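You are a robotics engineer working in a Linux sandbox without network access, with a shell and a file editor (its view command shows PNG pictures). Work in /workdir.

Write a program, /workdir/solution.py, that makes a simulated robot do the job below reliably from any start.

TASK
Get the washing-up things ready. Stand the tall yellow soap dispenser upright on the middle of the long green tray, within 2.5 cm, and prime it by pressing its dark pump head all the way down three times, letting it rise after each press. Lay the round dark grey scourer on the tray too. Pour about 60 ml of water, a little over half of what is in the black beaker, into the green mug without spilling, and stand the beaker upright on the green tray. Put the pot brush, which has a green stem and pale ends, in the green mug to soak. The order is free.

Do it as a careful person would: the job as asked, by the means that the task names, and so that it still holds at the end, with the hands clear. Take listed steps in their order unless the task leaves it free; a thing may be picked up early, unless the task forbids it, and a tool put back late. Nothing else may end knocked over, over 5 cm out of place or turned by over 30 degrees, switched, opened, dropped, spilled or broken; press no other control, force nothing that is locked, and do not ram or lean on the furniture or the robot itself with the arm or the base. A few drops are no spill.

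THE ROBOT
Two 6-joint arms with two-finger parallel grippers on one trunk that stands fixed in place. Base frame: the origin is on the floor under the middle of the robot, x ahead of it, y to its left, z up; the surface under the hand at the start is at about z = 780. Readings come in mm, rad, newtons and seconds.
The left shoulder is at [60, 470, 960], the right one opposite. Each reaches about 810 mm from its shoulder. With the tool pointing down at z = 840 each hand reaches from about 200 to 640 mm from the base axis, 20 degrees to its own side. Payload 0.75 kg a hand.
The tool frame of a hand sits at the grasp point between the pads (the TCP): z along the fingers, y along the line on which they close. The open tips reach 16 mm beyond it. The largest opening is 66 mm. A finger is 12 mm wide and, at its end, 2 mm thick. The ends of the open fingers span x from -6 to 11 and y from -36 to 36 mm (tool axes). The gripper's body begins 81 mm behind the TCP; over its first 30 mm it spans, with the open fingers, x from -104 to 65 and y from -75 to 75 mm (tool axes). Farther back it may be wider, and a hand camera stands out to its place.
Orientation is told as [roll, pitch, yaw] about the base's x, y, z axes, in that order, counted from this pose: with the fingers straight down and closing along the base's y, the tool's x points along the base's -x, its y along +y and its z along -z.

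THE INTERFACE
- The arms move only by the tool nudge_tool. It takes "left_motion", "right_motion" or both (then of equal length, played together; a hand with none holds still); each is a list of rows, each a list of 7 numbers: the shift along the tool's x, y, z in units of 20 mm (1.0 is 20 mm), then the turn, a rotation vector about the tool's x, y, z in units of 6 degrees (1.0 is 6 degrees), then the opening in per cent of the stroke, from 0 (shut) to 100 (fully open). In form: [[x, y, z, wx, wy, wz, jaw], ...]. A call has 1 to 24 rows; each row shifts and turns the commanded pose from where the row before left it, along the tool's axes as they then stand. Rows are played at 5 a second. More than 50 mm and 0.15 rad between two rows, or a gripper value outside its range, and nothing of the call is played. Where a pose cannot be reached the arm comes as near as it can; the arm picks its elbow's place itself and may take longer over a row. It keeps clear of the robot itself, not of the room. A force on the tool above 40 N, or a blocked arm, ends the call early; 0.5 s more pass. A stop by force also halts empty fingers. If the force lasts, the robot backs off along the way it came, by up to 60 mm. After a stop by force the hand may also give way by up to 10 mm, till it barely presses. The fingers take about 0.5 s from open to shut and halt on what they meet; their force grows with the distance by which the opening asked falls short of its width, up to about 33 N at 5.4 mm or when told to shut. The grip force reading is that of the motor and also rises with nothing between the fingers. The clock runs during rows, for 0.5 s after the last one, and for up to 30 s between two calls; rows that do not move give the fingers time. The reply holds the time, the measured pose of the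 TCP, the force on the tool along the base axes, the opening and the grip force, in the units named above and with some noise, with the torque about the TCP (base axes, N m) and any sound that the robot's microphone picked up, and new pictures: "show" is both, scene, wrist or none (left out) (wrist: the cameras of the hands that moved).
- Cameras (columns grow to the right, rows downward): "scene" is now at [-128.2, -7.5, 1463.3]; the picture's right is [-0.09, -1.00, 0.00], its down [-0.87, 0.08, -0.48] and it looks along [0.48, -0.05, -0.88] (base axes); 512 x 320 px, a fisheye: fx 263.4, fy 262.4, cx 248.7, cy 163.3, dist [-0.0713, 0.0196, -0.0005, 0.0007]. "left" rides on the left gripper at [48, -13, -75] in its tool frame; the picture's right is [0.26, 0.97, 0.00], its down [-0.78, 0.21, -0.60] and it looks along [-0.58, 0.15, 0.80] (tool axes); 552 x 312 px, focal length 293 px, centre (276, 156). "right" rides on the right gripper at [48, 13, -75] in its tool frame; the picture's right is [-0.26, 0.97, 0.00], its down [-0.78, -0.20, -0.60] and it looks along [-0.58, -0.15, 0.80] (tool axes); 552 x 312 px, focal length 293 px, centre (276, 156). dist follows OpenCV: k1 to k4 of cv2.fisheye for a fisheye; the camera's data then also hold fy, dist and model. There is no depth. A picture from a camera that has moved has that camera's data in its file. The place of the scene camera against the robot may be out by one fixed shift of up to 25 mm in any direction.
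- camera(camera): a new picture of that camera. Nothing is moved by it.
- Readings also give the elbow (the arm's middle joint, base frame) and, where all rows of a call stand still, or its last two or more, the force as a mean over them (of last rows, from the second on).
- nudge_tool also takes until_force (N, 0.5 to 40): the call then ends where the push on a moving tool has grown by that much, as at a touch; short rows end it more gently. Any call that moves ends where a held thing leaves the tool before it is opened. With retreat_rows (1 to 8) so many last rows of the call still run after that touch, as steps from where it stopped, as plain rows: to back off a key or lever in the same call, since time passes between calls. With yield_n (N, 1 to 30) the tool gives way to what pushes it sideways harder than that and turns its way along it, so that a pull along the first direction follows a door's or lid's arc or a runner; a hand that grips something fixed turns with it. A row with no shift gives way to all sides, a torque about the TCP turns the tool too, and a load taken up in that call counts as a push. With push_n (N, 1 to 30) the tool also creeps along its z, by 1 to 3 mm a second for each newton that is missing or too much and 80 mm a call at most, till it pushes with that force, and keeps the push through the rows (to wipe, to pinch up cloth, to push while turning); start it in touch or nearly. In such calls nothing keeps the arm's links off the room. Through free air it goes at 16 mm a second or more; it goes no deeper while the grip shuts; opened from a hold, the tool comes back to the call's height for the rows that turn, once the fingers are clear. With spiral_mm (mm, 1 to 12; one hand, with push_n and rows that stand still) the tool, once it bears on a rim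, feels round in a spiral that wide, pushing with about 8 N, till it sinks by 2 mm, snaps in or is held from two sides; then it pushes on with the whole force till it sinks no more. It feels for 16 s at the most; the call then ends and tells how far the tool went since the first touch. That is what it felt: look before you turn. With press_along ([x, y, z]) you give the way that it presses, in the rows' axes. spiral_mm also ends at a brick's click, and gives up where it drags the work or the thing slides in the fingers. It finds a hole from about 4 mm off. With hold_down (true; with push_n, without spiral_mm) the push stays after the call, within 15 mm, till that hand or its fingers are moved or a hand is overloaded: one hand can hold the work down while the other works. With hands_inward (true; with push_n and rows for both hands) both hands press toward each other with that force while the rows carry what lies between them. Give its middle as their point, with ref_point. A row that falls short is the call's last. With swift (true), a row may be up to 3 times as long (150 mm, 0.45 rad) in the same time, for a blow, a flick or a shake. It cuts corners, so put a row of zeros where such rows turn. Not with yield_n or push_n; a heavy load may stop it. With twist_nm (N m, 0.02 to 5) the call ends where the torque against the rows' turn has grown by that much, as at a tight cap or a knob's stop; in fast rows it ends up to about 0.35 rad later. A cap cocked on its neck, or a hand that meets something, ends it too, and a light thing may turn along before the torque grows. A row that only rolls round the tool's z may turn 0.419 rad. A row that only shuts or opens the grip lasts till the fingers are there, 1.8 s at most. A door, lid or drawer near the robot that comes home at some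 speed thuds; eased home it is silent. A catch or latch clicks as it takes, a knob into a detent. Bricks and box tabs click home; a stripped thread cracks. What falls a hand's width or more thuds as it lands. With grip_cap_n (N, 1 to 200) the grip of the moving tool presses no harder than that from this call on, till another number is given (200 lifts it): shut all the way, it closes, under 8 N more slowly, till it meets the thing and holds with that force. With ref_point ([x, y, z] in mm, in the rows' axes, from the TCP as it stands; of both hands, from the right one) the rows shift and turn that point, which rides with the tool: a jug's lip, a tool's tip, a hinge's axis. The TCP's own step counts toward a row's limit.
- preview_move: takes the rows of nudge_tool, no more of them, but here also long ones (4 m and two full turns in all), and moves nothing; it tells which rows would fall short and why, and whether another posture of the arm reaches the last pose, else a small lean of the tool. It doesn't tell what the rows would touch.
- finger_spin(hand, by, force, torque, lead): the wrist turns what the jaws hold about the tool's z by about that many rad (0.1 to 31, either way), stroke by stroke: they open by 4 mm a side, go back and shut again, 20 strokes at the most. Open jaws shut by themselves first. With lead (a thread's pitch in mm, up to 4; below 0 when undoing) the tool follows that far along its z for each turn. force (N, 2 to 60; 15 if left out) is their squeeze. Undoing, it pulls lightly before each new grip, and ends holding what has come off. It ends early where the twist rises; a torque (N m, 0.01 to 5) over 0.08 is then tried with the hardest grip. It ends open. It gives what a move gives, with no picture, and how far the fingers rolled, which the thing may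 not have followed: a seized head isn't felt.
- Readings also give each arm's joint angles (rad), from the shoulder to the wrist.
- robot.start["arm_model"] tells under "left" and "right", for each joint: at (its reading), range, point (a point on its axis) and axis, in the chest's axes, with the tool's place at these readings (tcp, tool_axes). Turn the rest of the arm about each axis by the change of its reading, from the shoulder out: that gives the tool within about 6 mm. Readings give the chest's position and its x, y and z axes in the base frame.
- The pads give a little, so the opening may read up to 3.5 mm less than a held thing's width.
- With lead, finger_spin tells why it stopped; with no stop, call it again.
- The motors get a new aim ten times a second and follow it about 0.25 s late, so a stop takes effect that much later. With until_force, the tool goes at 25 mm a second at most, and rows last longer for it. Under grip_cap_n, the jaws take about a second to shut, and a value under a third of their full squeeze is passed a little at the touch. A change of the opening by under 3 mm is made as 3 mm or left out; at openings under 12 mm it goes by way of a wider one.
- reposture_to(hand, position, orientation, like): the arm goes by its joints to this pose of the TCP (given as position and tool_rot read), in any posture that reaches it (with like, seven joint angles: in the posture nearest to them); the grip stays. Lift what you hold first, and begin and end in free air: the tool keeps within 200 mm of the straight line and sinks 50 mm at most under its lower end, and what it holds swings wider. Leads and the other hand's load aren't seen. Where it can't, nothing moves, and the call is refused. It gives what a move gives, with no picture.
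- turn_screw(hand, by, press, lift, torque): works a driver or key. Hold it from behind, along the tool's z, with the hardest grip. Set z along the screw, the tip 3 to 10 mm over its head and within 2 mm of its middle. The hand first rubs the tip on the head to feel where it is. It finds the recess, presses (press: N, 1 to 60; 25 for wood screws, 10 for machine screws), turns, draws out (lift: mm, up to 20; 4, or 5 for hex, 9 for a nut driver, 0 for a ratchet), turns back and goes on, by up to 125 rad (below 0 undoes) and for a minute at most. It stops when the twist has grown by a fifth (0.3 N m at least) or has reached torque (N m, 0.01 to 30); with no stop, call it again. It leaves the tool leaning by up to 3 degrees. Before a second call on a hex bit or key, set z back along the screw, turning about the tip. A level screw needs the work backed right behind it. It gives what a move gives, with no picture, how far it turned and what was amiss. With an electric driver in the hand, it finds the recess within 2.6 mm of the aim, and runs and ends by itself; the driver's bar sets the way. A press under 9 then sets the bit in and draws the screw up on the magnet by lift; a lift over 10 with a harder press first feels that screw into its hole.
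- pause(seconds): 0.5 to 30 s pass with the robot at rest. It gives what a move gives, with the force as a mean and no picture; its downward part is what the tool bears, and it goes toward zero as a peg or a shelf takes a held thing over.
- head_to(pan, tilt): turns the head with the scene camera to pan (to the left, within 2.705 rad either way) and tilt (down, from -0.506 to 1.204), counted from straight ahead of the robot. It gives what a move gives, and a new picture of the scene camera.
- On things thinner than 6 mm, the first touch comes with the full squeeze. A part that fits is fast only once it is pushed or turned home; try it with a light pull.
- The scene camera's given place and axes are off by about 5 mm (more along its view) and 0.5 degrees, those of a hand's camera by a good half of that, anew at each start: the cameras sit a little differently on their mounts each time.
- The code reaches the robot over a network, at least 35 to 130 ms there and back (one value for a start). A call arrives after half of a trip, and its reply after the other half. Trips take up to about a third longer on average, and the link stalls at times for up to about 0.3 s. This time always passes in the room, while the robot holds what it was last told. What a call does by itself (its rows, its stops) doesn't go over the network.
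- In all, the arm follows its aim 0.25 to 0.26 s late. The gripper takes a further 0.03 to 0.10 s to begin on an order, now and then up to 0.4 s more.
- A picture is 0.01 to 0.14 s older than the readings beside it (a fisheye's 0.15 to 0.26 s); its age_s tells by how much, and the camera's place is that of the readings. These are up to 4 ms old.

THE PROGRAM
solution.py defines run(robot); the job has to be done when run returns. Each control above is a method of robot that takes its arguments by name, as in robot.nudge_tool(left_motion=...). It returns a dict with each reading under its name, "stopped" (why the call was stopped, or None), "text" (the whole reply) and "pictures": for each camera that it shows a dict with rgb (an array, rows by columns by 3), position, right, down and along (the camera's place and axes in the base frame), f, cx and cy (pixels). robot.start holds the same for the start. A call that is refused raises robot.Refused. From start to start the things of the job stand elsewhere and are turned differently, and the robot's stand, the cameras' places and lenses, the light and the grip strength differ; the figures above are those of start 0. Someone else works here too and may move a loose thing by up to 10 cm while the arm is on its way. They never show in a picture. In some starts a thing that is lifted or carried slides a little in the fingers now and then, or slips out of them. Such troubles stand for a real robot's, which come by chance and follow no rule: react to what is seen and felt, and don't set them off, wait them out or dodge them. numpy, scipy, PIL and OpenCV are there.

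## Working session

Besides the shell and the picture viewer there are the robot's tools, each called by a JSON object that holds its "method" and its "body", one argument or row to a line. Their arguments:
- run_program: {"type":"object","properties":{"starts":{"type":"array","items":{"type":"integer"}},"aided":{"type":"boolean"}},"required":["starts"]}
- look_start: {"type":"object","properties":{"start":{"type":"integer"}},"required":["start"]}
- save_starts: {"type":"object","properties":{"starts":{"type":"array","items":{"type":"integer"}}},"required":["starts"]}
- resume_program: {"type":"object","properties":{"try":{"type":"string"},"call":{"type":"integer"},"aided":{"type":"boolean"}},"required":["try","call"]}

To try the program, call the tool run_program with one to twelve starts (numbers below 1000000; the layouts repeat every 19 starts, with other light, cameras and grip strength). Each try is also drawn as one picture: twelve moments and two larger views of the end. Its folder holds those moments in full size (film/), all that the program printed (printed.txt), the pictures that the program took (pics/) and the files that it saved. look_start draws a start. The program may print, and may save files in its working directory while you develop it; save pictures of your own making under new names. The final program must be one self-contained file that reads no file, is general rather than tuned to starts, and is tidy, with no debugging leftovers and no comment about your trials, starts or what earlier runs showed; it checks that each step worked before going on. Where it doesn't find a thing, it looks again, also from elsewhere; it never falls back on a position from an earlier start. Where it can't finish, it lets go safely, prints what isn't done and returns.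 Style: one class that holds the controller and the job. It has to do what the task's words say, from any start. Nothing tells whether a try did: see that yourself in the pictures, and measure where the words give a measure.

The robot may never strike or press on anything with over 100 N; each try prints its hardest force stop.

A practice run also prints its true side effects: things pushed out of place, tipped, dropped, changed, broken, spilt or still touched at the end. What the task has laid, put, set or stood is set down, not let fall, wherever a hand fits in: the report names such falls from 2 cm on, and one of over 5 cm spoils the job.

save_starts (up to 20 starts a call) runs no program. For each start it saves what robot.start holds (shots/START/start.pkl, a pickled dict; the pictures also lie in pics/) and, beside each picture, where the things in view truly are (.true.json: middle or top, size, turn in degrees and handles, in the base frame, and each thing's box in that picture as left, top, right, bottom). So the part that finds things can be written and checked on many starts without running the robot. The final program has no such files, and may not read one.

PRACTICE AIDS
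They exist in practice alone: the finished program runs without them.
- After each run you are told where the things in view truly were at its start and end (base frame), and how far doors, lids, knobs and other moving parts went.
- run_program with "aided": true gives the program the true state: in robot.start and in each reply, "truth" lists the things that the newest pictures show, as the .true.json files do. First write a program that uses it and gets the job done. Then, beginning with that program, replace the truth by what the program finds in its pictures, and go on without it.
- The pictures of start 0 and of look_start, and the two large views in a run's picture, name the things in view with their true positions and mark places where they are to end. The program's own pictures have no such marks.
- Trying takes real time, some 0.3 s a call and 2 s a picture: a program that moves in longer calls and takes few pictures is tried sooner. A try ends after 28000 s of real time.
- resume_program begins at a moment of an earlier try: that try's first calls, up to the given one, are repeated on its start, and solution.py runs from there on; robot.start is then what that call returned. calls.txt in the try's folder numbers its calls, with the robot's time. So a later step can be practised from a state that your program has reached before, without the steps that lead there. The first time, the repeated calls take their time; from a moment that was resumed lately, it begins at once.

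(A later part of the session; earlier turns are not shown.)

```bash
cd /workdir && cat src/p5_move* src/p6_plan*
```

```text
    # Moving

    def joints(self, hand):
        """The joint angles as they read."""
        return np.delete(self.readings[hand + "_joint angles"], 2)

    def joint_errors(self, hand):
        return self.state[SLOT[hand + " joints"]]

    def pose_at(self, hand, joints):
        """Where the tool truly is when the joints read so."""
        return forward(hand, joints + self.joint_errors(hand))

    def misreading(self, hand, joints, errors):
        """What takes a pose on the hand from where it reads to where it is."""
        return forward(hand, joints + errors) @ np.linalg.inv(forward(hand, joints))

    def read_pose(self, hand):
        roll, pitch, yaw = self.readings[hand + "_tool_rot"]
        return shift(self.readings[hand + "_position"]) @ turn(Z, yaw) @ turn(Y, pitch) @ turn(X, roll) @ turn(Y, np.pi)

    def tool(self, hand):
        return self.misreading(hand, self.joints(hand), self.joint_errors(hand)) @ self.read_pose(hand)

    def solve(self, hand, poses):
        """The joint readings that truly bring the tool to these poses; NaN where none do."""
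        joints = inverse(hand, poses) - self.joint_errors(hand)
        joints[~np.all((joints > JOINT_LOW + 0.04) & (joints < JOINT_HIGH - 0.04), -1)] = np.nan
        return joints

    def follow(self, hand, poses):
        """The joint path from where the arm is through poses."""
        path = self.solve(hand, poses)
        if not np.all(np.abs(np.diff([self.joints(hand), *path], axis=0)) < 1.6):
            raise Setback(f"the {hand} hand cannot reach its goal")
        return path

    def commands_for(self, hand, start, path):
        """The commands under which the soft joints follow a path."""
        arm, commands = self.arms[hand], []
        reaches = np.linalg.norm((place_of(forward(hand, path)) - SHOULDER[hand])[:, :2], axis=1)
        for before, joints, reach in zip([start, *path], path, reaches):
            arm.sliding = np.clip(arm.sliding + (joints - before) / (0.2 * DEG), -1, 1)
            command = (joints + arm.trim[0] - reach * SAG_BY_REACH
                       + arm.sliding * (arm.trim[1] + FRICTION + reach * FRICTION_BY_REACH))
            commands.append(np.clip(command, JOINT_LOW + 0.01, JOINT_HIGH - 0.01))
        return np.array(commands)

    def by_turns(self, hand, path):
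        """The path with shoulder and elbow taking turns wherever they work against each other at a stretch.

        The force reading includes the joints' friction, and that of both at once would stop the arm.
        """
        both, rows = np.array([0, 1, 1, 0, 0, 0]), [self.joints(hand)]
        for joints in path:
            shoulder, elbow = (joints - rows[-1])[1:3] / DEG
            hard = self.arms[hand].stopped or (self.held_by(hand) == "dispenser" and shoulder < -0.1)
            if joints[2] < (80 if hard else 43) * DEG and min(shoulder, elbow) < -0.1 and max(shoulder, elbow) > -0.3:
                lifted = np.where(both, np.minimum(rows[-1], joints), joints)
                rows.extend(np.repeat([rows[-1] - 0.5 * DEG * both, lifted - 0.5 * DEG * both, lifted], 2, 0))
            rows.append(joints)
        return np.array(rows[1:])

    def rows_for(self, hand, commands, swift=False):
        """Joint commands as rows for the robot, split where they are too long."""
        arm = self.arms[hand]
        poses = [forward(hand, arm.command)]
        for start, end in zip([arm.command, *commands], commands):
            step = to_vector(np.linalg.inv(poses[-1]) @ forward(hand, end))
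            length = max(np.linalg.norm(step[:3]) / 46, np.linalg.norm(step[3:]) / 0.14)
            poses.extend(forward(hand, np.linspace(start, end, int(length / (3 if swift else 1)) + 2)[1:]))
        steps = to_vector(np.linalg.inv(poses[:-1]) @ np.array(poses[1:])) / np.repeat([20, 6 * DEG], 3)
        return np.column_stack([steps, np.full(len(steps), arm.jaw)]).tolist()

    def in_reach(self, hand, commands):
        """Whether the robot expects to play all of some swift commands."""
        return "fall short" not in self.robot.preview_move(**{hand + "_motion": self.rows_for(hand, commands, True)})["text"]

    def send(self, hand, commands, **options):
        """Play joint commands, one a row; tell whether all were played."""
        arm, rows = self.arms[hand], self.rows_for(hand, commands, **options)
        for first in range(0, len(rows), 24):
            self.readings = self.robot.nudge_tool(**{hand + "_motion": rows[first:first + 24]}, **options)
            arm.stopped = bool(self.readings["stopped"])
            if arm.stopped or any("out of reach" in key for key in self.readings):
                arm.command, arm.sliding = self.joints(hand), np.zeros(6)
                with contextlib.suppress(self.robot.Refused):
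                    self.assume(hand, self.commands_for(hand, arm.command, arm.command[None])[0])
                return False
        arm.command = commands[-1]
        return True

    def glide(self, hand, path, pace, free=True):
        """Follow a joint path at pace (mm a row), easing in and out; in free air, learn from the miss."""
        path = refine(np.vstack([self.joints(hand), path]), 0.02)
        poses = forward(hand, path)
        steps = to_vector(np.linalg.inv(poses[:-1]) @ poses[1:])
        effort = np.max([np.linalg.norm(steps[:, :3], axis=1) / pace,
                         np.linalg.norm(steps[:, 3:], axis=1) / (0.04 + 0.002 * pace),
                         np.abs(np.diff(path, axis=0)).max(1) / 0.13], 0)
        rows = np.r_[0, np.cumsum(effort + 1e-6)]
        marks = np.linspace(0, rows[-1], int(rows[-1] / (9 if self.held_by(hand) else 19)) + 2)
        for start, end in zip(marks, marks[1:]):
            count = int(end - start) + (3 if end - start > 2 else 2)
            speeds = np.minimum(np.minimum(np.arange(count), np.arange(count)[::-1]) + 0.7, 3)
            progress = start + (end - start) * np.cumsum(speeds) / speeds.sum()
            piece = np.column_stack([np.interp(progress, rows, angles) for angles in path.T])
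            played = self.send(hand, self.commands_for(hand, self.joints(hand), self.by_turns(hand, piece)))
            self.check_hold(hand)
            if not played:
                return False
        if free:
            arm, miss = self.arms[hand], path[-1] - self.joints(hand)
            miss = np.clip(miss, -1.5 * DEG, 1.5 * DEG)
            arm.trim = np.clip(arm.trim + [0.6 * miss, 0.25 * miss * arm.sliding], *TRIM_RANGE)
        return True

    def miss(self, hand, pose):
        return np.linalg.norm(place_of(self.tool(hand) - pose))

    def move_to(self, hand, pose, pace, free=False):
        """Move straight to a pose; a stop on the way gets another go, and more as long as the tool gains ground."""
        left = np.inf
        while not self.glide(hand, self.follow(hand, between(self.tool(hand), pose)), pace, free):
            before, left = left, self.miss(hand, pose)
            if left > before - 3:
                raise Setback(f"the {hand} hand is held up")

    def home_in(self, hand, pose, within):
        """In free air, go on correcting till the tool is that near to a pose, or at length twice that."""
        for allowed in np.linspace(within, 2 * within, 5):
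            if self.miss(hand, pose) < allowed:
                return
            self.move_to(hand, pose, 10, free=True)
        if self.miss(hand, pose) > max(2 * within, 7):
            raise Setback(f"the {hand} hand does not get to its goal")

    def sink(self, hand, step, reach):
        """Lower the aim step by step; after each, yield how far the tool has sunk, lags, and just went."""
        start, aim, sunk = self.tool(hand), self.joints(hand), 0.0
        for depth in np.arange(step, reach, step):
            path = inverse(hand, shift(0, 0, [-depth]) @ start) - self.joint_errors(hand)
            if not np.all(np.abs(path - aim) < 0.5) or not self.send(hand, self.commands_for(hand, aim, path)):
                return
            aim, before, sunk = path[-1], sunk, place_of(start - self.tool(hand))[Z]
            yield sunk, depth - sunk, sunk - before

    def set_jaw(self, hand, width):
        """Open or shut the fingers to a width, and tell the width that they come to."""
        arm = self.arms[hand]
        arm.jaw = 100 * float(width) / OPENING if width < OPENING - 3.5 else 100.0
        self.send(hand, np.tile(arm.command, (3, 1)))
        return self.readings[hand + "_width"]

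    def rest_joints(self, hand):
        return self.solve(hand, aimed([290, 470 * SIDE[hand], TABLE + 400], 0, np.pi / 2))

    def assume(self, hand, joints):
        """Command a posture outright, so that later rows are counted from a known pose."""
        pose = forward(hand, joints)
        angles = Rotation.from_matrix((pose @ turn(Y, np.pi))[:3, :3]).as_euler("xyz")
        self.readings = self.robot.reposture_to(hand=hand, position=place_of(pose).tolist(), orientation=angles.tolist(),
                                                like=np.insert(joints, 2, 0).tolist())
        self.arms[hand].command = self.joints(hand) if self.readings["stopped"] else joints

    # Planning

    def layout(self):
        """The stance of each thing that stands somewhere known."""
        return {name: self.stance(name) for name in self.standing()}

    def held_by(self, hand):
        return next((name for name, thing in self.things.items() if thing.hand == hand), None)

    def clutter_gap(self, points):
        """How far points are from whatever else the pictures have shown on the table."""
        if self.room is None:
            relief = np.maximum(self.relief, self.glass).reshape(len(RELIEF_GRID[X]), -1, 1)
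            self.room = ndimage.distance_transform_edt(np.arange(1, 40) * RELIEF_STEP >= relief) * RELIEF_STEP
        cells = (points - [RELIEF_GRID[X][0], RELIEF_GRID[Y][0], TABLE]) / RELIEF_STEP
        inside = np.clip(cells, 0, np.subtract(self.room.shape, 1))
        nearest = tuple(np.moveaxis(inside.round().astype(int), -1, 0))
        return self.room[nearest] + RELIEF_STEP * np.linalg.norm(cells - inside, axis=-1)

    def crowding(self, centres, reaches, layout):
        """The cost of balls (..., count, 3) that come near the things of a layout."""
        cost = np.zeros(centres.shape[:-2])
        for name, stance in layout.items():
            x, y, z = np.moveaxis(transform(np.linalg.inv(stance), centres), -1, 0)
            gaps = [np.hypot(np.maximum(np.hypot(x - middle, y) - radius, 0), z - np.clip(z, bottom, top))
                    for middle, radius, bottom, top in COLUMNS[name]]
            if name == "tray":
                gaps = [np.hypot(beyond_rim(stance, centres), np.maximum(z - HEIGHT[name], 0)) + 5]
            cost += nearness((np.min(gaps, 0) - reaches).min(-1)) * (0.4 if name == "tray" else 1)
        return cost

    def risk(self, hand, joints, layout, slack=0.0, load=False):
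        """The cost of postures by how near the arm, and with load what it holds, comes to anything."""
        centres, radii = self.balls(hand, joints, load)
        reaches = radii * np.where(np.arange(len(radii)) < len(HAND_BALLS) + 9, 1.4, 1) + 4 + slack
        floor = centres[..., Z] - self.table_top() - 1.25 * radii - slack
        clutter = (self.clutter_gap(centres) - reaches).min(-1)
        others, other_radii = (part[::3] for part in self.balls(OTHER[hand], self.joints(OTHER[hand])))
        apart = np.linalg.norm(centres[..., ::3, None, :] - others, axis=-1) - other_radii - radii[::3, None] - 90
        body = np.minimum(np.linalg.norm(np.maximum(centres[..., [X, Z]] - PLATFORM, 0), axis=-1),
                          np.linalg.norm(centres[..., :2] - MAST[:2], axis=-1) - MAST[2]) - radii - 4
        return (self.crowding(centres, reaches, layout) + excess(-floor.min(-1), 0, 3) + excess(-clutter, -5, 12)
                + nearness(apart.min((-2, -1))) + nearness(body.min(-1)))

    def rate(self, hand, poses, layout):
        """Rate options that are each a run of tool poses (hold, option, step); failures bring in some chance."""
        joints = self.solve(hand, poses)
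        possible = ~np.isnan(joints).any((2, 3))
        runs, cost = joints[possible], np.full(possible.shape, np.inf)
        if len(runs):
            jumps = excess(np.abs(np.diff(runs, axis=1)).max(-1), 0.6, 0.3).sum(1)
            cost[possible] = (self.risk(hand, runs, layout) + strain(runs)).max(1) + jumps
        cost += 0.5 * self.failures[self.task] * self.random.random(cost.shape)
        return SimpleNamespace(cost=cost, joints=np.nan_to_num(joints), poses=poses)

    def stops_at(self, hand, name, holds, point, layout, azimuths=None):
        """Ways to have a thing stand at a point in the hand: lifted, standing, and with the hand drawn back."""
        azimuths = bearing(hand, point) + AZIMUTHS if azimuths is None else azimuths
        poses = shift(point) @ turn(Z, azimuths) @ holds[:, None]
        in_mug = name in BRUSHES and np.linalg.norm(point - place_of(layout["mug"])) < 25
        runs = np.stack([shift(0, 0, HEIGHT["mug"] + 35 if in_mug else GRASPS[name].hover) @ poses, poses,
                         poses @ shift(0, 0, -STAND_OFF)], 2)
        stops = self.rate(hand, runs, {other: layout[other] for other in layout
                                       if other != name and not (in_mug and other == "mug")})
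        stops.cost += 0.3 * (1 - np.cos(azimuths - bearing(hand, point)))
        return stops

    def stops_to_pour(self, hand, holds, layout):
        """Ways to wait beside the mug, low if there is room, and to tip the beaker forward or to one side."""
        mug, others = place_of(layout["mug"]), {name: layout[name] for name in layout if name != "beaker"}
        azimuths, sides, heights = (grid.ravel() for grid in np.meshgrid(
            bearing(hand, mug) + AZIMUTHS, POUR_SIDES, [CARRY_HEIGHT, HEIGHT["mug"]]))
        headings = (azimuths + sides)[:, None]
        beakers = np.concatenate([beside(mug, headings, np.column_stack([heights, 0 * heights + HEIGHT["mug"]])),
                                  pouring(mug, headings, np.array([38, 57, 76]) * DEG, POUR_GAP)], 1)
        stops = self.rate(hand, beakers @ turn(Z, -sides)[:, None] @ holds[:, None, None], others)
        stops.cost += (self.crowding(transform(beakers[:, 0], np.array([[0, 0, 20], [0, 0, 70]])), 36, others)
                       + (sides / (60 * DEG)) ** 2 + 1.5 * (heights > CARRY_HEIGHT)
                       + excess(-stops.joints[:, :, 2:, 2].min(2), -55 * DEG, 10 * DEG))
        stops.headings, stops.sides = azimuths + sides, sides
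        return stops

    def choose(self, chain, joints=None):
        """The best first of some stops that follow each other with one hold: (cost, hold, option)."""
        def change(before, after):
            return 0.4 * (before[..., 3] - after[..., 3]) ** 2

        cost = chain[-1].cost
        for stops, later in zip(chain[-2::-1], chain[::-1]):
            cost = stops.cost + (change(stops.joints[:, :, None, 0], later.joints[:, None, :, 0]) + cost[:, None]).min(2)
        if joints is not None:
            cost = cost + change(joints, chain[0].joints[:, :, 0])
        return cost.min(), *np.unravel_index(cost.argmin(), cost.shape)

    def plan_move(self, name, goal, layout, pour, hands=HANDS):
        """The best hand and grasp to bring a thing to a goal, by way of the mug if it is to be poured."""
        righting = name == "fallen brush" and self.rests_on("mug", goal)
        holds, stance, plans = RIGHTING if righting else holds_on(name), layout[name], []
        azimuths = yaw_of(stance) + np.pi * np.arange(2 - righting) if name in BRUSHES else None
        for hand in hands:
            chain = [self.stops_at(hand, name, LYING @ holds if righting else holds, place_of(stance), layout, azimuths),
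                     self.stops_at(hand, name, holds, goal, layout)]
            if name == "dispenser":
                chain[0].cost += excess(np.linalg.norm((place_of(stance) - SHOULDER[hand])[:2]), LIFTING_REACH, 35)
            if pour and np.isfinite(self.choose(chain)[0]):
                chain.insert(1, self.stops_to_pour(hand, holds, layout))
            cost, hold, option = self.choose(chain)
            grasp, release = chain[0].poses[hold, option, 1], chain[-1].poses[hold, chain[-1].cost[hold].argmin(), 1]
            plans.append(SimpleNamespace(cost=cost, name=name, hand=hand, pour=pour, righting=righting, grasp=grasp,
                                         ready=chain[0].joints[hold, option, 2], origin=place_of(stance),
                                         end=release @ np.linalg.inv(grasp) @ stance))
        return min(plans, key=lambda plan: plan.cost)

    def plan_press(self, layout, hands=HANDS):
        """The best hand and pose to set shut fingertips on the pump head."""
        stance, plans = layout["dispenser"], []
        head = transform(stance, np.array([[3, 0, HEIGHT["dispenser"]]]))[0]
        dips = np.arange(15, 61, 9)[:, None] * DEG
        for hand in hands:
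            azimuths = bearing(hand, head) + AZIMUTHS
            poses = aimed(head, azimuths, dips) @ shift(-TIP)
            stops = self.rate(hand, shift(0, 0, [35, -30]) @ poses[:, :, None],
                              {name: layout[name] for name in layout if name != "dispenser"})
            over_nozzle = np.maximum(-np.cos(azimuths - yaw_of(stance)), 0)
            stops.cost += excess(-dips, -40 * DEG, 20 * DEG) * (1 + over_nozzle)
            cost, dip, option = self.choose([stops])
            plans.append(SimpleNamespace(cost=cost, hand=hand, ready=stops.joints[dip, option, 0], origin=place_of(stance),
                                         touch=poses[dip, option]))
        return min(plans, key=lambda plan: plan.cost)

    def has_room(self, name, layout, spots, radius):
        """Whether the table is bare within a radius of each spot."""
        others = {other: layout[other] for other in layout if other not in (name, "tray")}
        return ((self.crowding(spots[:, None] + [0, 0, 10], radius - 10, others) < 0.4)
                & (self.clutter_gap(spots) > radius) & (beyond_rim(layout["tray"], spots) > radius))

    def free_spots(self, name, layout):
        """Points on the table where a thing can stand with room around it."""
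        spots = np.array([(x, y, self.table_top()) for x in range(300, 561, 50) for y in range(-300, 301, 50)])
        roomy = self.has_room(name, layout, spots, 60)
        if not roomy.any():
            raise Setback(f"there is no room for the {name}")
        return spots[roomy]

    def viewpoint(self, hand, point, distance):
        """The best posture from which the hand's camera sees a point between the fingertips: (cost, joints)."""
        eye = EYE * [1, SIDE[hand], 1]
        ray = unit([0, 0, TIP[Z]] - eye)
        stretch, drop, swing = (grid.ravel() for grid in np.meshgrid(
            [1, 1.2, 1.45, 1.75], np.arange(-8, 33, 8) * DEG, np.arange(-45, 46, 15) * DEG))
        poses = (aimed(point, bearing(hand, point) + swing, VIEW_DIP - drop + np.arctan2(-ray[X], ray[Z]))
                 @ shift(-eye - distance * stretch[:, None] * ray))
        layout = self.layout()
        stops = self.rate(hand, poses[None, :, None], layout)
        sight = point + np.linspace(0.1, 1, 14)[:, None] * (transform(poses, eye[None]) - point)
        hiding = {name: stance for name, stance in layout.items()
                  if name != "tray" and np.linalg.norm((place_of(stance) - point)[:2]) > 30}
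        centres, radii = self.balls(OTHER[hand], self.joints(OTHER[hand]), load=True)
        past_arm = (np.linalg.norm(sight[:, :, None] - centres, axis=-1) - radii).min((1, 2))
        stops.cost += (np.minimum(self.crowding(sight, 15, hiding), 5) + np.minimum(excess(-past_arm, -45, 15), 9)
                       + 2 * (stretch - 1) + (drop / (13 * DEG)) ** 2 + (swing / (50 * DEG)) ** 2)
        cost, _, option = self.choose([stops], self.joints(hand))
        return cost, stops.joints[0, option, 0]

    def route(self, hand, goal):
        """The safest short joint path to a goal, by a net of waypoints; what is held stays low and upright."""
        ends, name = np.array([self.joints(hand), goal]), self.held_by(hand)
        first, last = self.pose_at(hand, ends)
        shares = np.r_[np.zeros(11), np.ones(11), self.random.uniform(0.1, 0.9, 40 if name else 24)]
        offsets = np.column_stack([self.random.normal(0, 55, (len(shares), 2)), self.random.uniform(0, 240, len(shares))])
        offsets[:4] = offsets[11:15] = np.outer([35, 75, 125, 190], [0, 0, 1])
        poses = shift(place_of(first) + shares[:, None] * place_of(last - first) + offsets)
        if name:
            poses[np.r_[4:7, 15:18, 38:62], Z, 3] = self.table_top() + CARRY_HEIGHT + self.hold_of(hand)[Z, 3]
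        swing = to_vector(last @ np.linalg.inv(first))[3:]
        poses[:, :3, :3] = Rotation.from_rotvec(shares[:, None] * swing).as_matrix() @ first[:3, :3]
        nodes = np.vstack([ends, self.rest_joints(hand), self.solve(hand, poses)])
        nodes = nodes[~np.isnan(nodes).any(1)]
        starts, stops = np.triu_indices(len(nodes), 1)
        places = place_of(forward(hand, nodes))
        lengths = np.maximum(np.linalg.norm(places[stops] - places[starts], axis=1),
                             150 * np.abs(nodes[stops] - nodes[starts]).max(1))
        counts = (lengths / 28).astype(int) + 1
        edge = np.repeat(np.arange(len(counts)), counts)
        along = (np.arange(len(edge)) - np.repeat(np.cumsum(counts) - counts, counts) + 0.5) / counts[edge]
        samples = nodes[starts[edge]] + along[:, None] * (nodes[stops] - nodes[starts])[edge]
        cost = 0.3 + self.risk(hand, samples, self.layout(), slack=10, load=True) + 0.3 * strain(samples)
        if name:
            stances = self.pose_at(hand, samples) @ self.things[name].grip
            cost += 0.8 * np.clip((stances[:, Z, 3] - self.table_top() - GRASPS[name].hover) / 30, 0, 1)
            if name != "brush":
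                cost += excess(np.arccos(np.minimum(stances[:, Z, Z], 1)), 3 * DEG, 4 * DEG)
        net = np.zeros((len(nodes), len(nodes)))
        net[starts, stops] = net[stops, starts] = 0.1 + np.bincount(edge, cost) * lengths / counts / 100
        if name == "dispenser":
            heavy = excess(np.linalg.norm((places - SHOULDER[hand])[:, :2], axis=1), LIFTING_REACH, 130)
            net += np.maximum(nodes[:, None, 1] - nodes[:, 1], 0) / DEG * np.maximum(heavy[:, None], heavy)
        onward = csgraph.dijkstra(net.T, indices=1, return_predecessors=True)[1]
        order = [0]
        while order[-1] != 1:
            order.append(onward[order[-1]])
        return nodes[order[1:]]

    def goal_of(self, name, layout, side):
        """Where a thing's foot belongs; side (+1, -1) tells at which end of the tray the beaker stands."""
        if name in BRUSHES:
            return place_of(layout["mug"]) + [0, 0, FLOOR]
        along = layout["tray"][:3, X] * np.sign(layout["tray"][Y, X])
        return place_of(layout["tray"]) + [0, 0, FLOOR] + along * side * TRAY_END * {"beaker": 1, "scourer": -1}.get(name, 0)

    def plan_order(self, todo, layout, side, known):
        """The cost of moving all these things in the best order, and the plan for the first of them."""
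        if todo and todo not in known:
            ways = []
            for name in sorted(todo):
                if name not in BRUSHES or not self.must_pour() or "beaker" not in todo:
                    goal = self.goal_of(name, layout, side)
                    plan = self.plan_move(name, goal, layout, name == "beaker" and self.must_pour())
                    later = self.plan_order(todo - {name}, {**layout, name: shift(goal)}, side, known)[0]
                    cost = min(plan.cost, RELAY_COST[name == "scourer"] + 2)
                    ways.append((cost * (1 + 0.01 * len(todo)) + later, plan))
            known[todo] = min(ways, key=lambda way: way[0])
        return known.get(todo, (0, None))

    def plan_relay(self, name, goal, layout, pour):
        """The best spot on the table from which a thing can go on to a goal in a second move: (cost, plan, spot)."""
        spots, ways = self.free_spots(name, layout), []
        for spot in spots[np.argsort(np.linalg.norm(spots[:, :2] - [430, 0], axis=1))[:14]]:
            for early in {pour, False}:
                first = self.plan_move(name, spot, layout, early)
                second = self.plan_move(name, goal, {**layout, name: first.end}, pour and not early)
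                ways.append((first.cost + second.cost + RELAY_COST[name == "scourer"] + second.pour, first, spot))
        return min(ways, key=lambda way: way[0])
```

```bash
cd /workdir && cat dev/hlog.py dev/hfall.py dev/hres.py dev/res.json dev/build.sh; ls runs/064_start35 runs/064_start35/ov runs/064_start35/st | head -120
```

```text
# ---- development wrapper (logs, pictures); not part of the final program
import pickle, time, traceback, os
np.set_printoptions(precision=1, suppress=True, linewidth=220)
TN={'soap dispenser':'dispenser','sponge tray':'tray','tea mug':'mug','beaker':'beaker','pot brush':'brush','steel scourer':'scourer','soap pump':'pump'}
class Spy:
    def __init__(s,robot): s.r=robot; s.start=robot.start; s.Refused=robot.Refused; s.calls=[]; s.truth={}; s.n=0; s.see(robot.start)
    def see(s,rep):
        for t in rep.get('truth',[]):
            if t['name'] in TN: s.truth[TN[t['name']]]=t
    def __getattr__(s,k):
        def f(**kw):
            rep=getattr(s.r,k)(**kw); s.n+=1; s.see(rep); s.last=rep
            s.calls.append((k,kw,{a:b for a,b in rep.items() if a not in('pictures',)}))
            if rep.get('stopped') or any('out of reach' in a for a in rep): LOG('  STOP',rep.get('stopped'),[a for a in rep if 'out of reach' in a]); NOTE.append(f"stop@{s.n}:{str(rep.get('stopped'))[:12]}")
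            snd=[l for l in rep.get('text','').split('\n') if 'sound' in l or 'heard' in l]
            if snd: LOG('  SOUND',snd); NOTE.append(f'sound@{s.n}')
            watch(rep)
            return rep
        return f
PREV={}
def watch(rep):
    w=W[0]
    if w is None: return
    keep=w.readings
    if 'left_position' in rep: w.readings=rep
    for t in rep.get('truth',[]):
        n=TN.get(t['name'])
        if n=='brush' and n not in w.things: n='fallen brush'
        if n not in w.things: continue
        h=w.things[n].hand; c=np.array(t['centre'],float); tilt=t.get('tilt',0)
        if h: c=transform(np.linalg.inv(w.tool(h)),c[None])[0] if 0 else c-transform(w.stance(n),np.array([[0,0,HEIGHT[n]/2]]))[0]; tilt=tilt-np.arccos(min(w.stance(n)[2,2],1))/DEG
        p=PREV.get(n)
        if h and p and p[0]!=h: p=PREV[n]=(h,p[1]-transform(w.stance(n),np.array([[0,0,HEIGHT[n]/2]]))[0]*[1,1,0]-[0,0,w.table_top()+w.things[n].lift+HEIGHT[n]/2],0)
        if p is None or p[0]!=h: PREV[n]=(h,c,tilt); continue
        if np.linalg.norm(c-p[1])>(7 if h else 3) or abs(tilt-p[2])>5:
            LOG('  TRUE',n,'in hand' if h else 'loose',c-p[1],'tilt',float(tilt),'w',rep.get(str(h)+'_width'),'z',float(t['centre'][2]-TABLE-HEIGHT[n]/2)); PREV[n]=(h,c,tilt)
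            if np.linalg.norm(c-p[1])>9: NOTE.append(f"{'slid' if h else 'moved'}:{n[:3]}@{w.robot.n}:{np.linalg.norm(c-p[1]):.0f}")
    w.readings=keep
LINES=[]; NOTE=[]; W=[None]
def LOG(*a): LINES.append(f'{W[0].robot.n:3d} '+' '.join(f'{x:.1f}' if isinstance(x,float) else str(x) for x in a))
def tpos(t,n):
    c=np.array(t['centre'][:2],float); y=t['yaw']*DEG
    return c-15*np.array([np.cos(y),np.sin(y)])*(n=='mug')
def overlay(w,view):
    im=np.uint8(255*(view.rgb[...,::-1]/255)**.75).copy(); cam=w.camera_pose(view,w.state)
    e=np.uint8(view.owner==len(PARTS)); im[(e-cv2.erode(e,None))>0]=(0,0,255)
    for n in w.things:
        if not w.things[n].found: continue
        for use in('find','turn'):
            for col,P,N,m in w.outline(view,cam,n,w.stance(n),use,70):
                u,d=project(view,cam,P)
                for p,v in zip(u,w.in_sight(view,n,u,d)):
                    if v: im[int(p[1]+.5),int(p[0]+.5)]=(255,255,0) if n in view.seen else (255,0,255)
    return im
class Dev(WashingUp):
    def look(s,camera):
        before={n:place_of(s.stance(n)) for n in s.standing()}
        v=super().look(camera); cam=s.camera_pose(v,s.state); T=s.robot.truth
        sc=' '.join('%s%s%.2f/%.1f'%(n[:3],' ' if n in v.seen else '!',*m) for n in s.standing() for m in [s.match(v,cam,n,s.stance(n))] if m[1]>.2)
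        mv=[f'{n} {place_of(s.stance(n))-before[n]}' for n in before if n in s.things and np.linalg.norm(place_of(s.stance(n))-before[n])>9]
        err=''
        if all(n.split()[-1] in T and s.things[n].found for n in s.things):
            E={n:place_of(s.stance(n))[:2]-tpos(T[n.split()[-1]],n) for n in s.things}; m=np.median(list(E.values()),0); err=' | '+' '.join(f'{n[:3]}{e-m}' for n,e in E.items() if np.linalg.norm(e-m)>4 or s.things[n].hand)
        LOG('look',camera,sc,err,*(['MOVED',mv] if mv else []))
        os.makedirs('ov',exist_ok=True); cv2.imwrite(f'ov/{s.robot.n:03d}_{camera}.jpg',overlay(s,v),[1,92])
        s.pics.append((s.robot.n,camera,s.robot.last,s.readings,s.state.copy(),s.doubt.copy(),{n:dict(vars(t)) for n,t in s.things.items()}))
        return v
    def sight_fingers(s,h):
        super().sight_fingers(h); LOG('seat',h,s.state[SLOT[h]][:3])
    def take(s,camera):
        v=s.last_view=super().take(camera); return v
    def watch_grip(s,hand,views):
        import copy
        n=s.held_by(hand); g=s.things[n].grip; a=s.stance(n); tool=s.tool(hand); super().watch_grip(hand,views); b=s.stance(n); T=s.robot.truth; txt=''; c=None
        if n in T:
            E=[place_of(s.stance(k))[:2]-tpos(T[k],k) for k in s.standing() if k in T]; H={'dispenser':215}.get(n,HEIGHT[n])
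            c=np.array(T[n]['centre'])+[*np.median(E,0),s.table_top()-TABLE]; txt=f"centre err {transform(a,np.array([[0,0,H/2]]))[0]-c} -> {transform(b,np.array([[0,0,H/2]]))[0]-c} true tilt {T[n].get('tilt',0)} est {np.arccos(min(1,b[2,2]))/DEG:.0f}"
        LOG('  grip',n,[v.camera for v in views],*([] if s.things[n].grip is g else ['CHANGED foot',place_of(b-a),to_vector(np.linalg.inv(a)@b)[3:]/DEG]),txt)
        if s.things[n].grip is not g: NOTE.append(f'regrip:{n[:3]}@{s.robot.n}:{np.linalg.norm(place_of(b-a)):.0f}')
        own=s.last_view; own.seen=[n]; cv2.imwrite(f'ov/{s.robot.n:03d}_{hand}_held.jpg',overlay(s,own),[1,92])
        slim=[SimpleNamespace(**{k:x for k,x in vars(v).items() if k not in('rgb','shades','colours','depth','owner')},rgb=np.uint8(v.rgb),depth=np.float16(v.depth),owner=np.int8(v.owner),colours={k:np.float16(x) for k,x in v.colours.items() if k in [p.colour for p in PARTS[n]]}) for v in [*views,own]]
        os.makedirs('grips',exist_ok=True); pickle.dump((hand,n,tool,g,slim,c,T.get(n,{}).get('tilt',0)),open(f'grips/{s.robot.n:03d}.pkl','wb'))
    def water_in(s,v,n):
        r=super().water_in(v,n); LOG('water',n,r); NOTE.append(f'{n} {r and round(r,1)}ml'); return r
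    def glide(s,hand,path,pace,free=True):
        r=super().glide(hand,path,pace,free); m=place_of(s.tool(hand)-s.pose_at(hand,np.atleast_2d(path)[-1]))
        LOG(' glide',hand[0],len(path),'at',place_of(s.tool(hand)).round(),'miss',m,'q',(s.joints(hand)/DEG).round(),'w',s.readings[hand+'_width']); return r
    def sink(s,hand,step,reach):
        p=place_of(s.tool(hand)); o=[]
        try:
            for x in super().sink(hand,step,reach): o.append(round(float(x[2]),1)); yield x
        finally: LOG(' sink',o,'drift',place_of(s.tool(hand))-p,'z',float(place_of(s.stance(s.held_by(hand)))[2]-TABLE-s.state[SLOT['table']][0]) if s.held_by(hand) else '','F',s.readings[hand+'_force'])
    def set_jaw(s,hand,w):
        r=super().set_jaw(hand,w); LOG(' jaw',hand[0],w,r); return r
def dump(s,name):
    d={k:v for k,v in vars(s).items() if k not in('robot','pics','last_view')}; d['arms']={h:SimpleNamespace(**{**vars(a),'goal':None}) for h,a in s.arms.items()}
    pickle.dump(d,open(name,'wb'))
def restore(robot,name,cls=None):
    w=W[0]=(cls or Dev)(Spy(robot)); w.pics=[]; vars(w).update(pickle.load(open(name,'rb'))); return w
def finish(w):
    print(*NOTE,f'calls {w.robot.n} t {w.readings["t"]:.0f} cpu {time.process_time():.0f}')
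    open('log.txt','w').write('\n'.join(LINES)+'\n'); pickle.dump((w.robot.calls,w.pics),open('log.pkl','wb'))
def wrap(k):
    def f(s,*a):
        if k in('pour','take_stock','put_down','pick_up'): os.makedirs('st',exist_ok=True); dump(s,f'st/{s.robot.n}_{k}.pkl')
        d=[(f'{x.name if hasattr(x,"name") else ""} {x.hand} cost {x.cost:.1f} dip {np.arcsin(-x.grasp[2,2])/DEG:.0f}' if isinstance(x,SimpleNamespace) else x) for x in a if isinstance(x,(str,float,SimpleNamespace))]
        LOG(k.upper(),*d)
        if k=='bring': NOTE.append(a[0].name[:3]+a[0].hand[0].upper())
        try: return getattr(WashingUp,k)(s,*a)
        except Setback as e: LOG('SETBACK in',k,e); raise
    setattr(Dev,k,f)
for k in('bring','pick_up','put_down','pour','press','prime','seek','confirm','let_go','take_stock','set_aside','lower','examine'): wrap(k)
def run(robot):
    w=W[0]=Dev(Spy(robot)); w.pics=[]; t0=time.process_time()
    try: w.run()
    except Exception: LOG(traceback.format_exc()); print(traceback.format_exc()[-600:])
    finally:
        finish(w)

def topple(w,d,hand='right'):
    p=place_of(w.stance('brush')); u=np.array([np.cos(d*DEG),np.sin(d*DEG),0]); b=bearing(hand,p)
    a=aimed(p-45*u+[0,0,122],b,75*DEG); w.set_jaw(hand,0)
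    w.travel(hand,w.solve(hand,shift(0,0,70)@a)); w.move_to(hand,a,12); w.move_to(hand,shift(95*u)@a,14); w.move_to(hand,shift(95*u+[0,0,100])@a,20); w.park(hand)
    w.things['brush'].dropped=w.things['brush'].doubtful=True
    t=w.robot.truth['brush']; print('toppled',d,t['centre'],t['yaw'],t.get('tilt'))
def fall_test(w,dirs):
    w.in_mug,w.presses=60,3
    for n in('dispenser','beaker','scourer'): w.failures[n]=99
    w.take_stock(); home=place_of(w.stance('brush'))
    for d in dirs:
        topple(w,d); w.failures['brush']=w.failures['fallen brush']=0
        if d is dirs[-1]: break
        for k in range(4):
            try:
                w.clear_hands(); w.take_stock()
                if 'brush' in w.known(): break
                w.task='fallen brush'; g=w.goal_of('brush',w.layout(),1); p=w.plan_move('fallen brush',g,w.layout(),False); print('cost %.1f'%p.cost)
                def goal(): return home if w.held_by('left')=='brush' or w.held_by('right')=='brush' else g
                w.deliver(p,goal)
            except Setback as e: print('setback',e)
        t=w.robot.truth['brush']; print(' ->',t['centre'],t.get('tilt'))
        if 'brush' not in w.known(): break

import json
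def run(robot):
    cfg=json.load(open('/workdir/dev/res.json')); w=restore(robot,cfg['state'])
    try:
        try: exec(cfg.get('code',''),globals(),dict(w=w))
        except Setback as e: print('setback',e)
        if cfg.get('run',True): w.run()
    except Exception: LOG(traceback.format_exc()); print(traceback.format_exc()[-600:])
    finally: finish(w)
{"state":"/workdir/runs/055_start35/st/12_take_stock.pkl","code":"fall_test(w,[53,-20,180,100,10,-90,40])","run":true}
#!/bin/bash
# build.sh [harness files...]  -> solution.py
cd /workdir; cat src/p*.py "$@" > solution.py; python -m py_compile solution.py && wc -l solution.py
runs/064_start35:
calls.txt
film
film.png
grips
log.pkl
log.txt
ov
pics
printed.txt
solution.py
st

runs/064_start35/ov:
001_scene.jpg
009_scene.jpg
011_right.jpg
014_right.jpg
017_left.jpg
020_right.jpg
023_right.jpg
025_right.jpg
027_scene.jpg
028_right.jpg
032_right.jpg
036_scene.jpg
038_scene.jpg
054_scene.jpg
056_right.jpg
058_right.jpg
060_scene.jpg
061_right.jpg
064_right.jpg
068_scene.jpg
069_right_held.jpg
074_scene.jpg
076_left.jpg
078_scene.jpg
079_right_held.jpg
096_scene.jpg
104_scene.jpg
106_right.jpg
109_right.jpg
112_left.jpg
115_right.jpg
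118_left.jpg
121_right.jpg

runs/064_start35/st:
0_take_stock.pkl
103_take_stock.pkl
25_pick_up.pkl
36_put_down.pkl
53_take_stock.pkl
58_pick_up.pkl
69_put_down.pkl
8_take_stock.pkl
95_take_stock.pkl
```

```bash
cd /workdir && cat runs/064_start35/printed.txt | cut -c1-400; grep -n "" runs/064_start35/log.txt | tail -45 | cut -c1-260; cat dev/mont.py; python dev/mont.py 2 1.3 runs/064_start35/ov/{104_scene,106_right,109_right,112_left,115_right,121_right}.jpg
```

```text
toppled 53 [434.0, -146.0, 793.0] -36.0 95
cost inf
cost 0.7
 -> [398.0, -195.0, 839.0] 0
toppled -20 [447.0, -211.0, 839.0] 46.0 0
^^^^^^^^^^^^^^^^^^^^^^^^^^
  File "<string>", line 1, in <module>
  File "solution.py", line 1773, in fall_test
    w.task='fallen brush'; g=w.goal_of('brush',w.layout(),1); p=w.plan_move('fallen brush',g,w.layout(),False); print('cost %.1f'%p.cost)
                                                                ~~~~~~~~~~~^^^^^^^^^^^^^^^^^^^^^^^^^^^^^^^^^^^
  File "solution.py", line 1127, in plan_move
    holds, stance, plans = RIGHTING if righting else holds_on(name), layout[name], []
                                                                     ~~~~~~^^^^^^
KeyError: 'fallen brush'

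moved:bru@5:92 falR falR slid:bru@67:136 moved:bru@100:59 calls 122 t 242 cpu 43
98: 95 TAKE_STOCK
99: 96 look scene tra 0.96/0.9 dis 0.88/1.0 mug 0.81/0.9 bea 0.66/1.0 sco 0.89/1.0 bru 0.74/1.0  | sco[-5.7 -2.6]
100: 97  jaw r 0 0.0
101: 98  glide r 1 at [ 356. -180.  970.] miss [-1.1 -0.1 -1.5] q [ 46.   4. 104.  -3.  57.   3.] w 0.0
102: 99  glide r 6 at [ 355. -179.  902.] miss [-1.9  1.   0.4] q [ 46.   9. 111.  -3.  44.   3.] w 0.0
103:100   TRUE brush loose [ 55. -22.   2.] tilt 8.0 w None z 2.0
104:100  glide r 9 at [ 447. -212.  904.] miss [0.7 0.6 2.4] q [ 34.  17.  99.   1.  48. -12.] w 0.0
105:101   TRUE brush loose [-6.  6. -2.] tilt 0.0 w None z 0.0
106:101  glide r 9 at [ 447. -212. 1005.] miss [1.2 0.4 3.6] q [ 34.  11.  87.   0.  65. -11.] w 0.0
107:102  glide r 1 at [ 289. -469. 1182.] miss [-1.2  1.2  1.8] q [  1. -20.  86.  -1. 112.  -5.] w 0.0
108:103  jaw r 66.0 65.6
109:103 TAKE_STOCK
110:104 look scene tra 0.95/0.9 dis 0.87/1.0 mug 0.80/0.9 bea 0.68/1.0 sco 0.90/1.0 bru!0.06/1.0  | sco[-5.6 -3. ] bru[-48.1  16.3]
111:104 SEEK brush
112:105  glide r 1 at [ 294. -245. 1047.] miss [ 0.2 -0.5 -2.6] q [ 45.  -7. 101.  -1.  84.   1.] w 65.6
113:106 look right tra 0.82/1.0 sco 0.99/0.6 bru!-0.03/1.0  | sco[-5.1 -1.9] bru[-48.   16.6]
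114:107  glide r 1 at [ 289. -469. 1180.] miss [-1.5  1.1 -0.2] q [  1. -20.  87.  -1. 112.  -4.] w 65.6
115:108  glide r 1 at [ 332. -141. 1096.] miss [ 2.  -0.7  1.7] q [ 51.  13.  66.  -1.  98. -20.] w 65.6
116:109 look right tra 0.88/1.0 dis 0.75/1.0 mug 0.76/0.6 bea 0.62/0.5 bru!0.59/0.2  | sco[-4.7 -2. ] bru[-47.6  16.5]
117:110  glide r 1 at [ 289. -470. 1178.] miss [-0.5  0.1 -1.6] q [  1. -19.  87.  -1. 112.  -4.] w 65.6
118:111  glide l 1 at [ 274.  265. 1096.] miss [0.4 0.5 1.7] q [ 43. -14.  98.   1.  93.   8.] w 66.0
119:112 look left tra 0.92/0.8 dis 0.82/0.6 bea 0.64/0.9  | sco[-4.7 -1.7] bru[-47.5  16.7]
120:113  glide l 1 at [ 289.  470. 1177.] miss [-1.   0.  -3.1] q [ -0. -21.  89.   1. 113.  -1.] w 66.0
121:114  glide r 1 at [ 296. -305. 1095.] miss [-0.3  0.5  1.2] q [ 36. -14.  98.  -1.  93. -20.] w 65.6
122:115 look right tra 0.87/1.0 dis 0.56/0.4 sco 0.96/0.8 bru!-0.03/1.0  | sco[-4.8 -2. ] bru[-47.8  16.5]
123:116  glide r 1 at [ 290. -470. 1179.] miss [-0.1  0.3 -0.9] q [  1. -20.  87.  -1. 112.  -4.] w 65.6
124:117  glide l 1 at [ 269.  331. 1094.] miss [ 0.8 -0.3 -0.3] q [ 34. -21. 106.   0.  94.  35.] w 66.0
125:118 look left dis 0.91/0.7 bea 0.74/0.5  | sco[-4.4 -1.9] bru[-47.4  16.6]
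126:119  glide l 1 at [ 289.  472. 1180.] miss [-1.   1.6  0.2] q [ -1. -20.  87.   1. 113.  -1.] w 66.0
127:120  glide r 1 at [ 271. -343. 1094.] miss [-0.  -0.1  0.1] q [ 32. -21. 105.  -2.  94.  32.] w 65.6
128:121 look right sco 0.95/1.0 bru!-0.00/0.3  | sco[-4.2 -1.9] bru[-47.4  16.6]
129:122  glide r 1 at [ 289. -470. 1180.] miss [-0.8 -0.   0.2] q [  1. -20.  87.  -1. 112.  -4.] w 65.6
130:122 Traceback (most recent call last):
131:  File "solution.py", line 1784, in run
132:    try: exec(cfg.get('code',''),globals(),dict(w=w))
133:         ~~~~^^^^^^^^^^^^^^^^^^^^^^^^^^^^^^^^^^^^^^^^
134:  File "<string>", line 1, in <module>
135:  File "solution.py", line 1773, in fall_test
136:    w.task='fallen brush'; g=w.goal_of('brush',w.layout(),1); p=w.plan_move('fallen brush',g,w.layout(),False); print('cost %.1f'%p.cost)
137:                                                                ~~~~~~~~~~~^^^^^^^^^^^^^^^^^^^^^^^^^^^^^^^^^^^
138:  File "solution.py", line 1127, in plan_move
139:    holds, stance, plans = RIGHTING if righting else holds_on(name), layout[name], []
140:                                                                     ~~~~~~^^^^^^
141:KeyError: 'fallen brush'
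142:
import sys,cv2,numpy as np
def mont(files,out,cols=3,s=1.0,gamma=1.0):
    ims=[]
    for f in files:
        im=cv2.imread(f) if isinstance(f,str) else f.copy()
        im=(255*(im/255.)**gamma).astype(np.uint8)
        c=np.zeros((320,552,3),np.uint8); c[:im.shape[0],:im.shape[1]]=im[:320,:552]
        c=cv2.resize(c,None,fx=s,fy=s,interpolation=cv2.INTER_CUBIC if s>1 else cv2.INTER_AREA)
        if isinstance(f,str): cv2.putText(c,f.split('/')[-1][:-4],(4,14),0,0.5,(255,255,0),1)
        ims.append(c)
    while len(ims)%cols: ims.append(ims[0]*0)
    cv2.imwrite(out,np.vstack([np.hstack(ims[i:i+cols]) for i in range(0,len(ims),cols)]))
if __name__=='__main__':
    mont(sys.argv[3:],'/workdir/m0.png',int(sys.argv[1]),float(sys.argv[2]))
```

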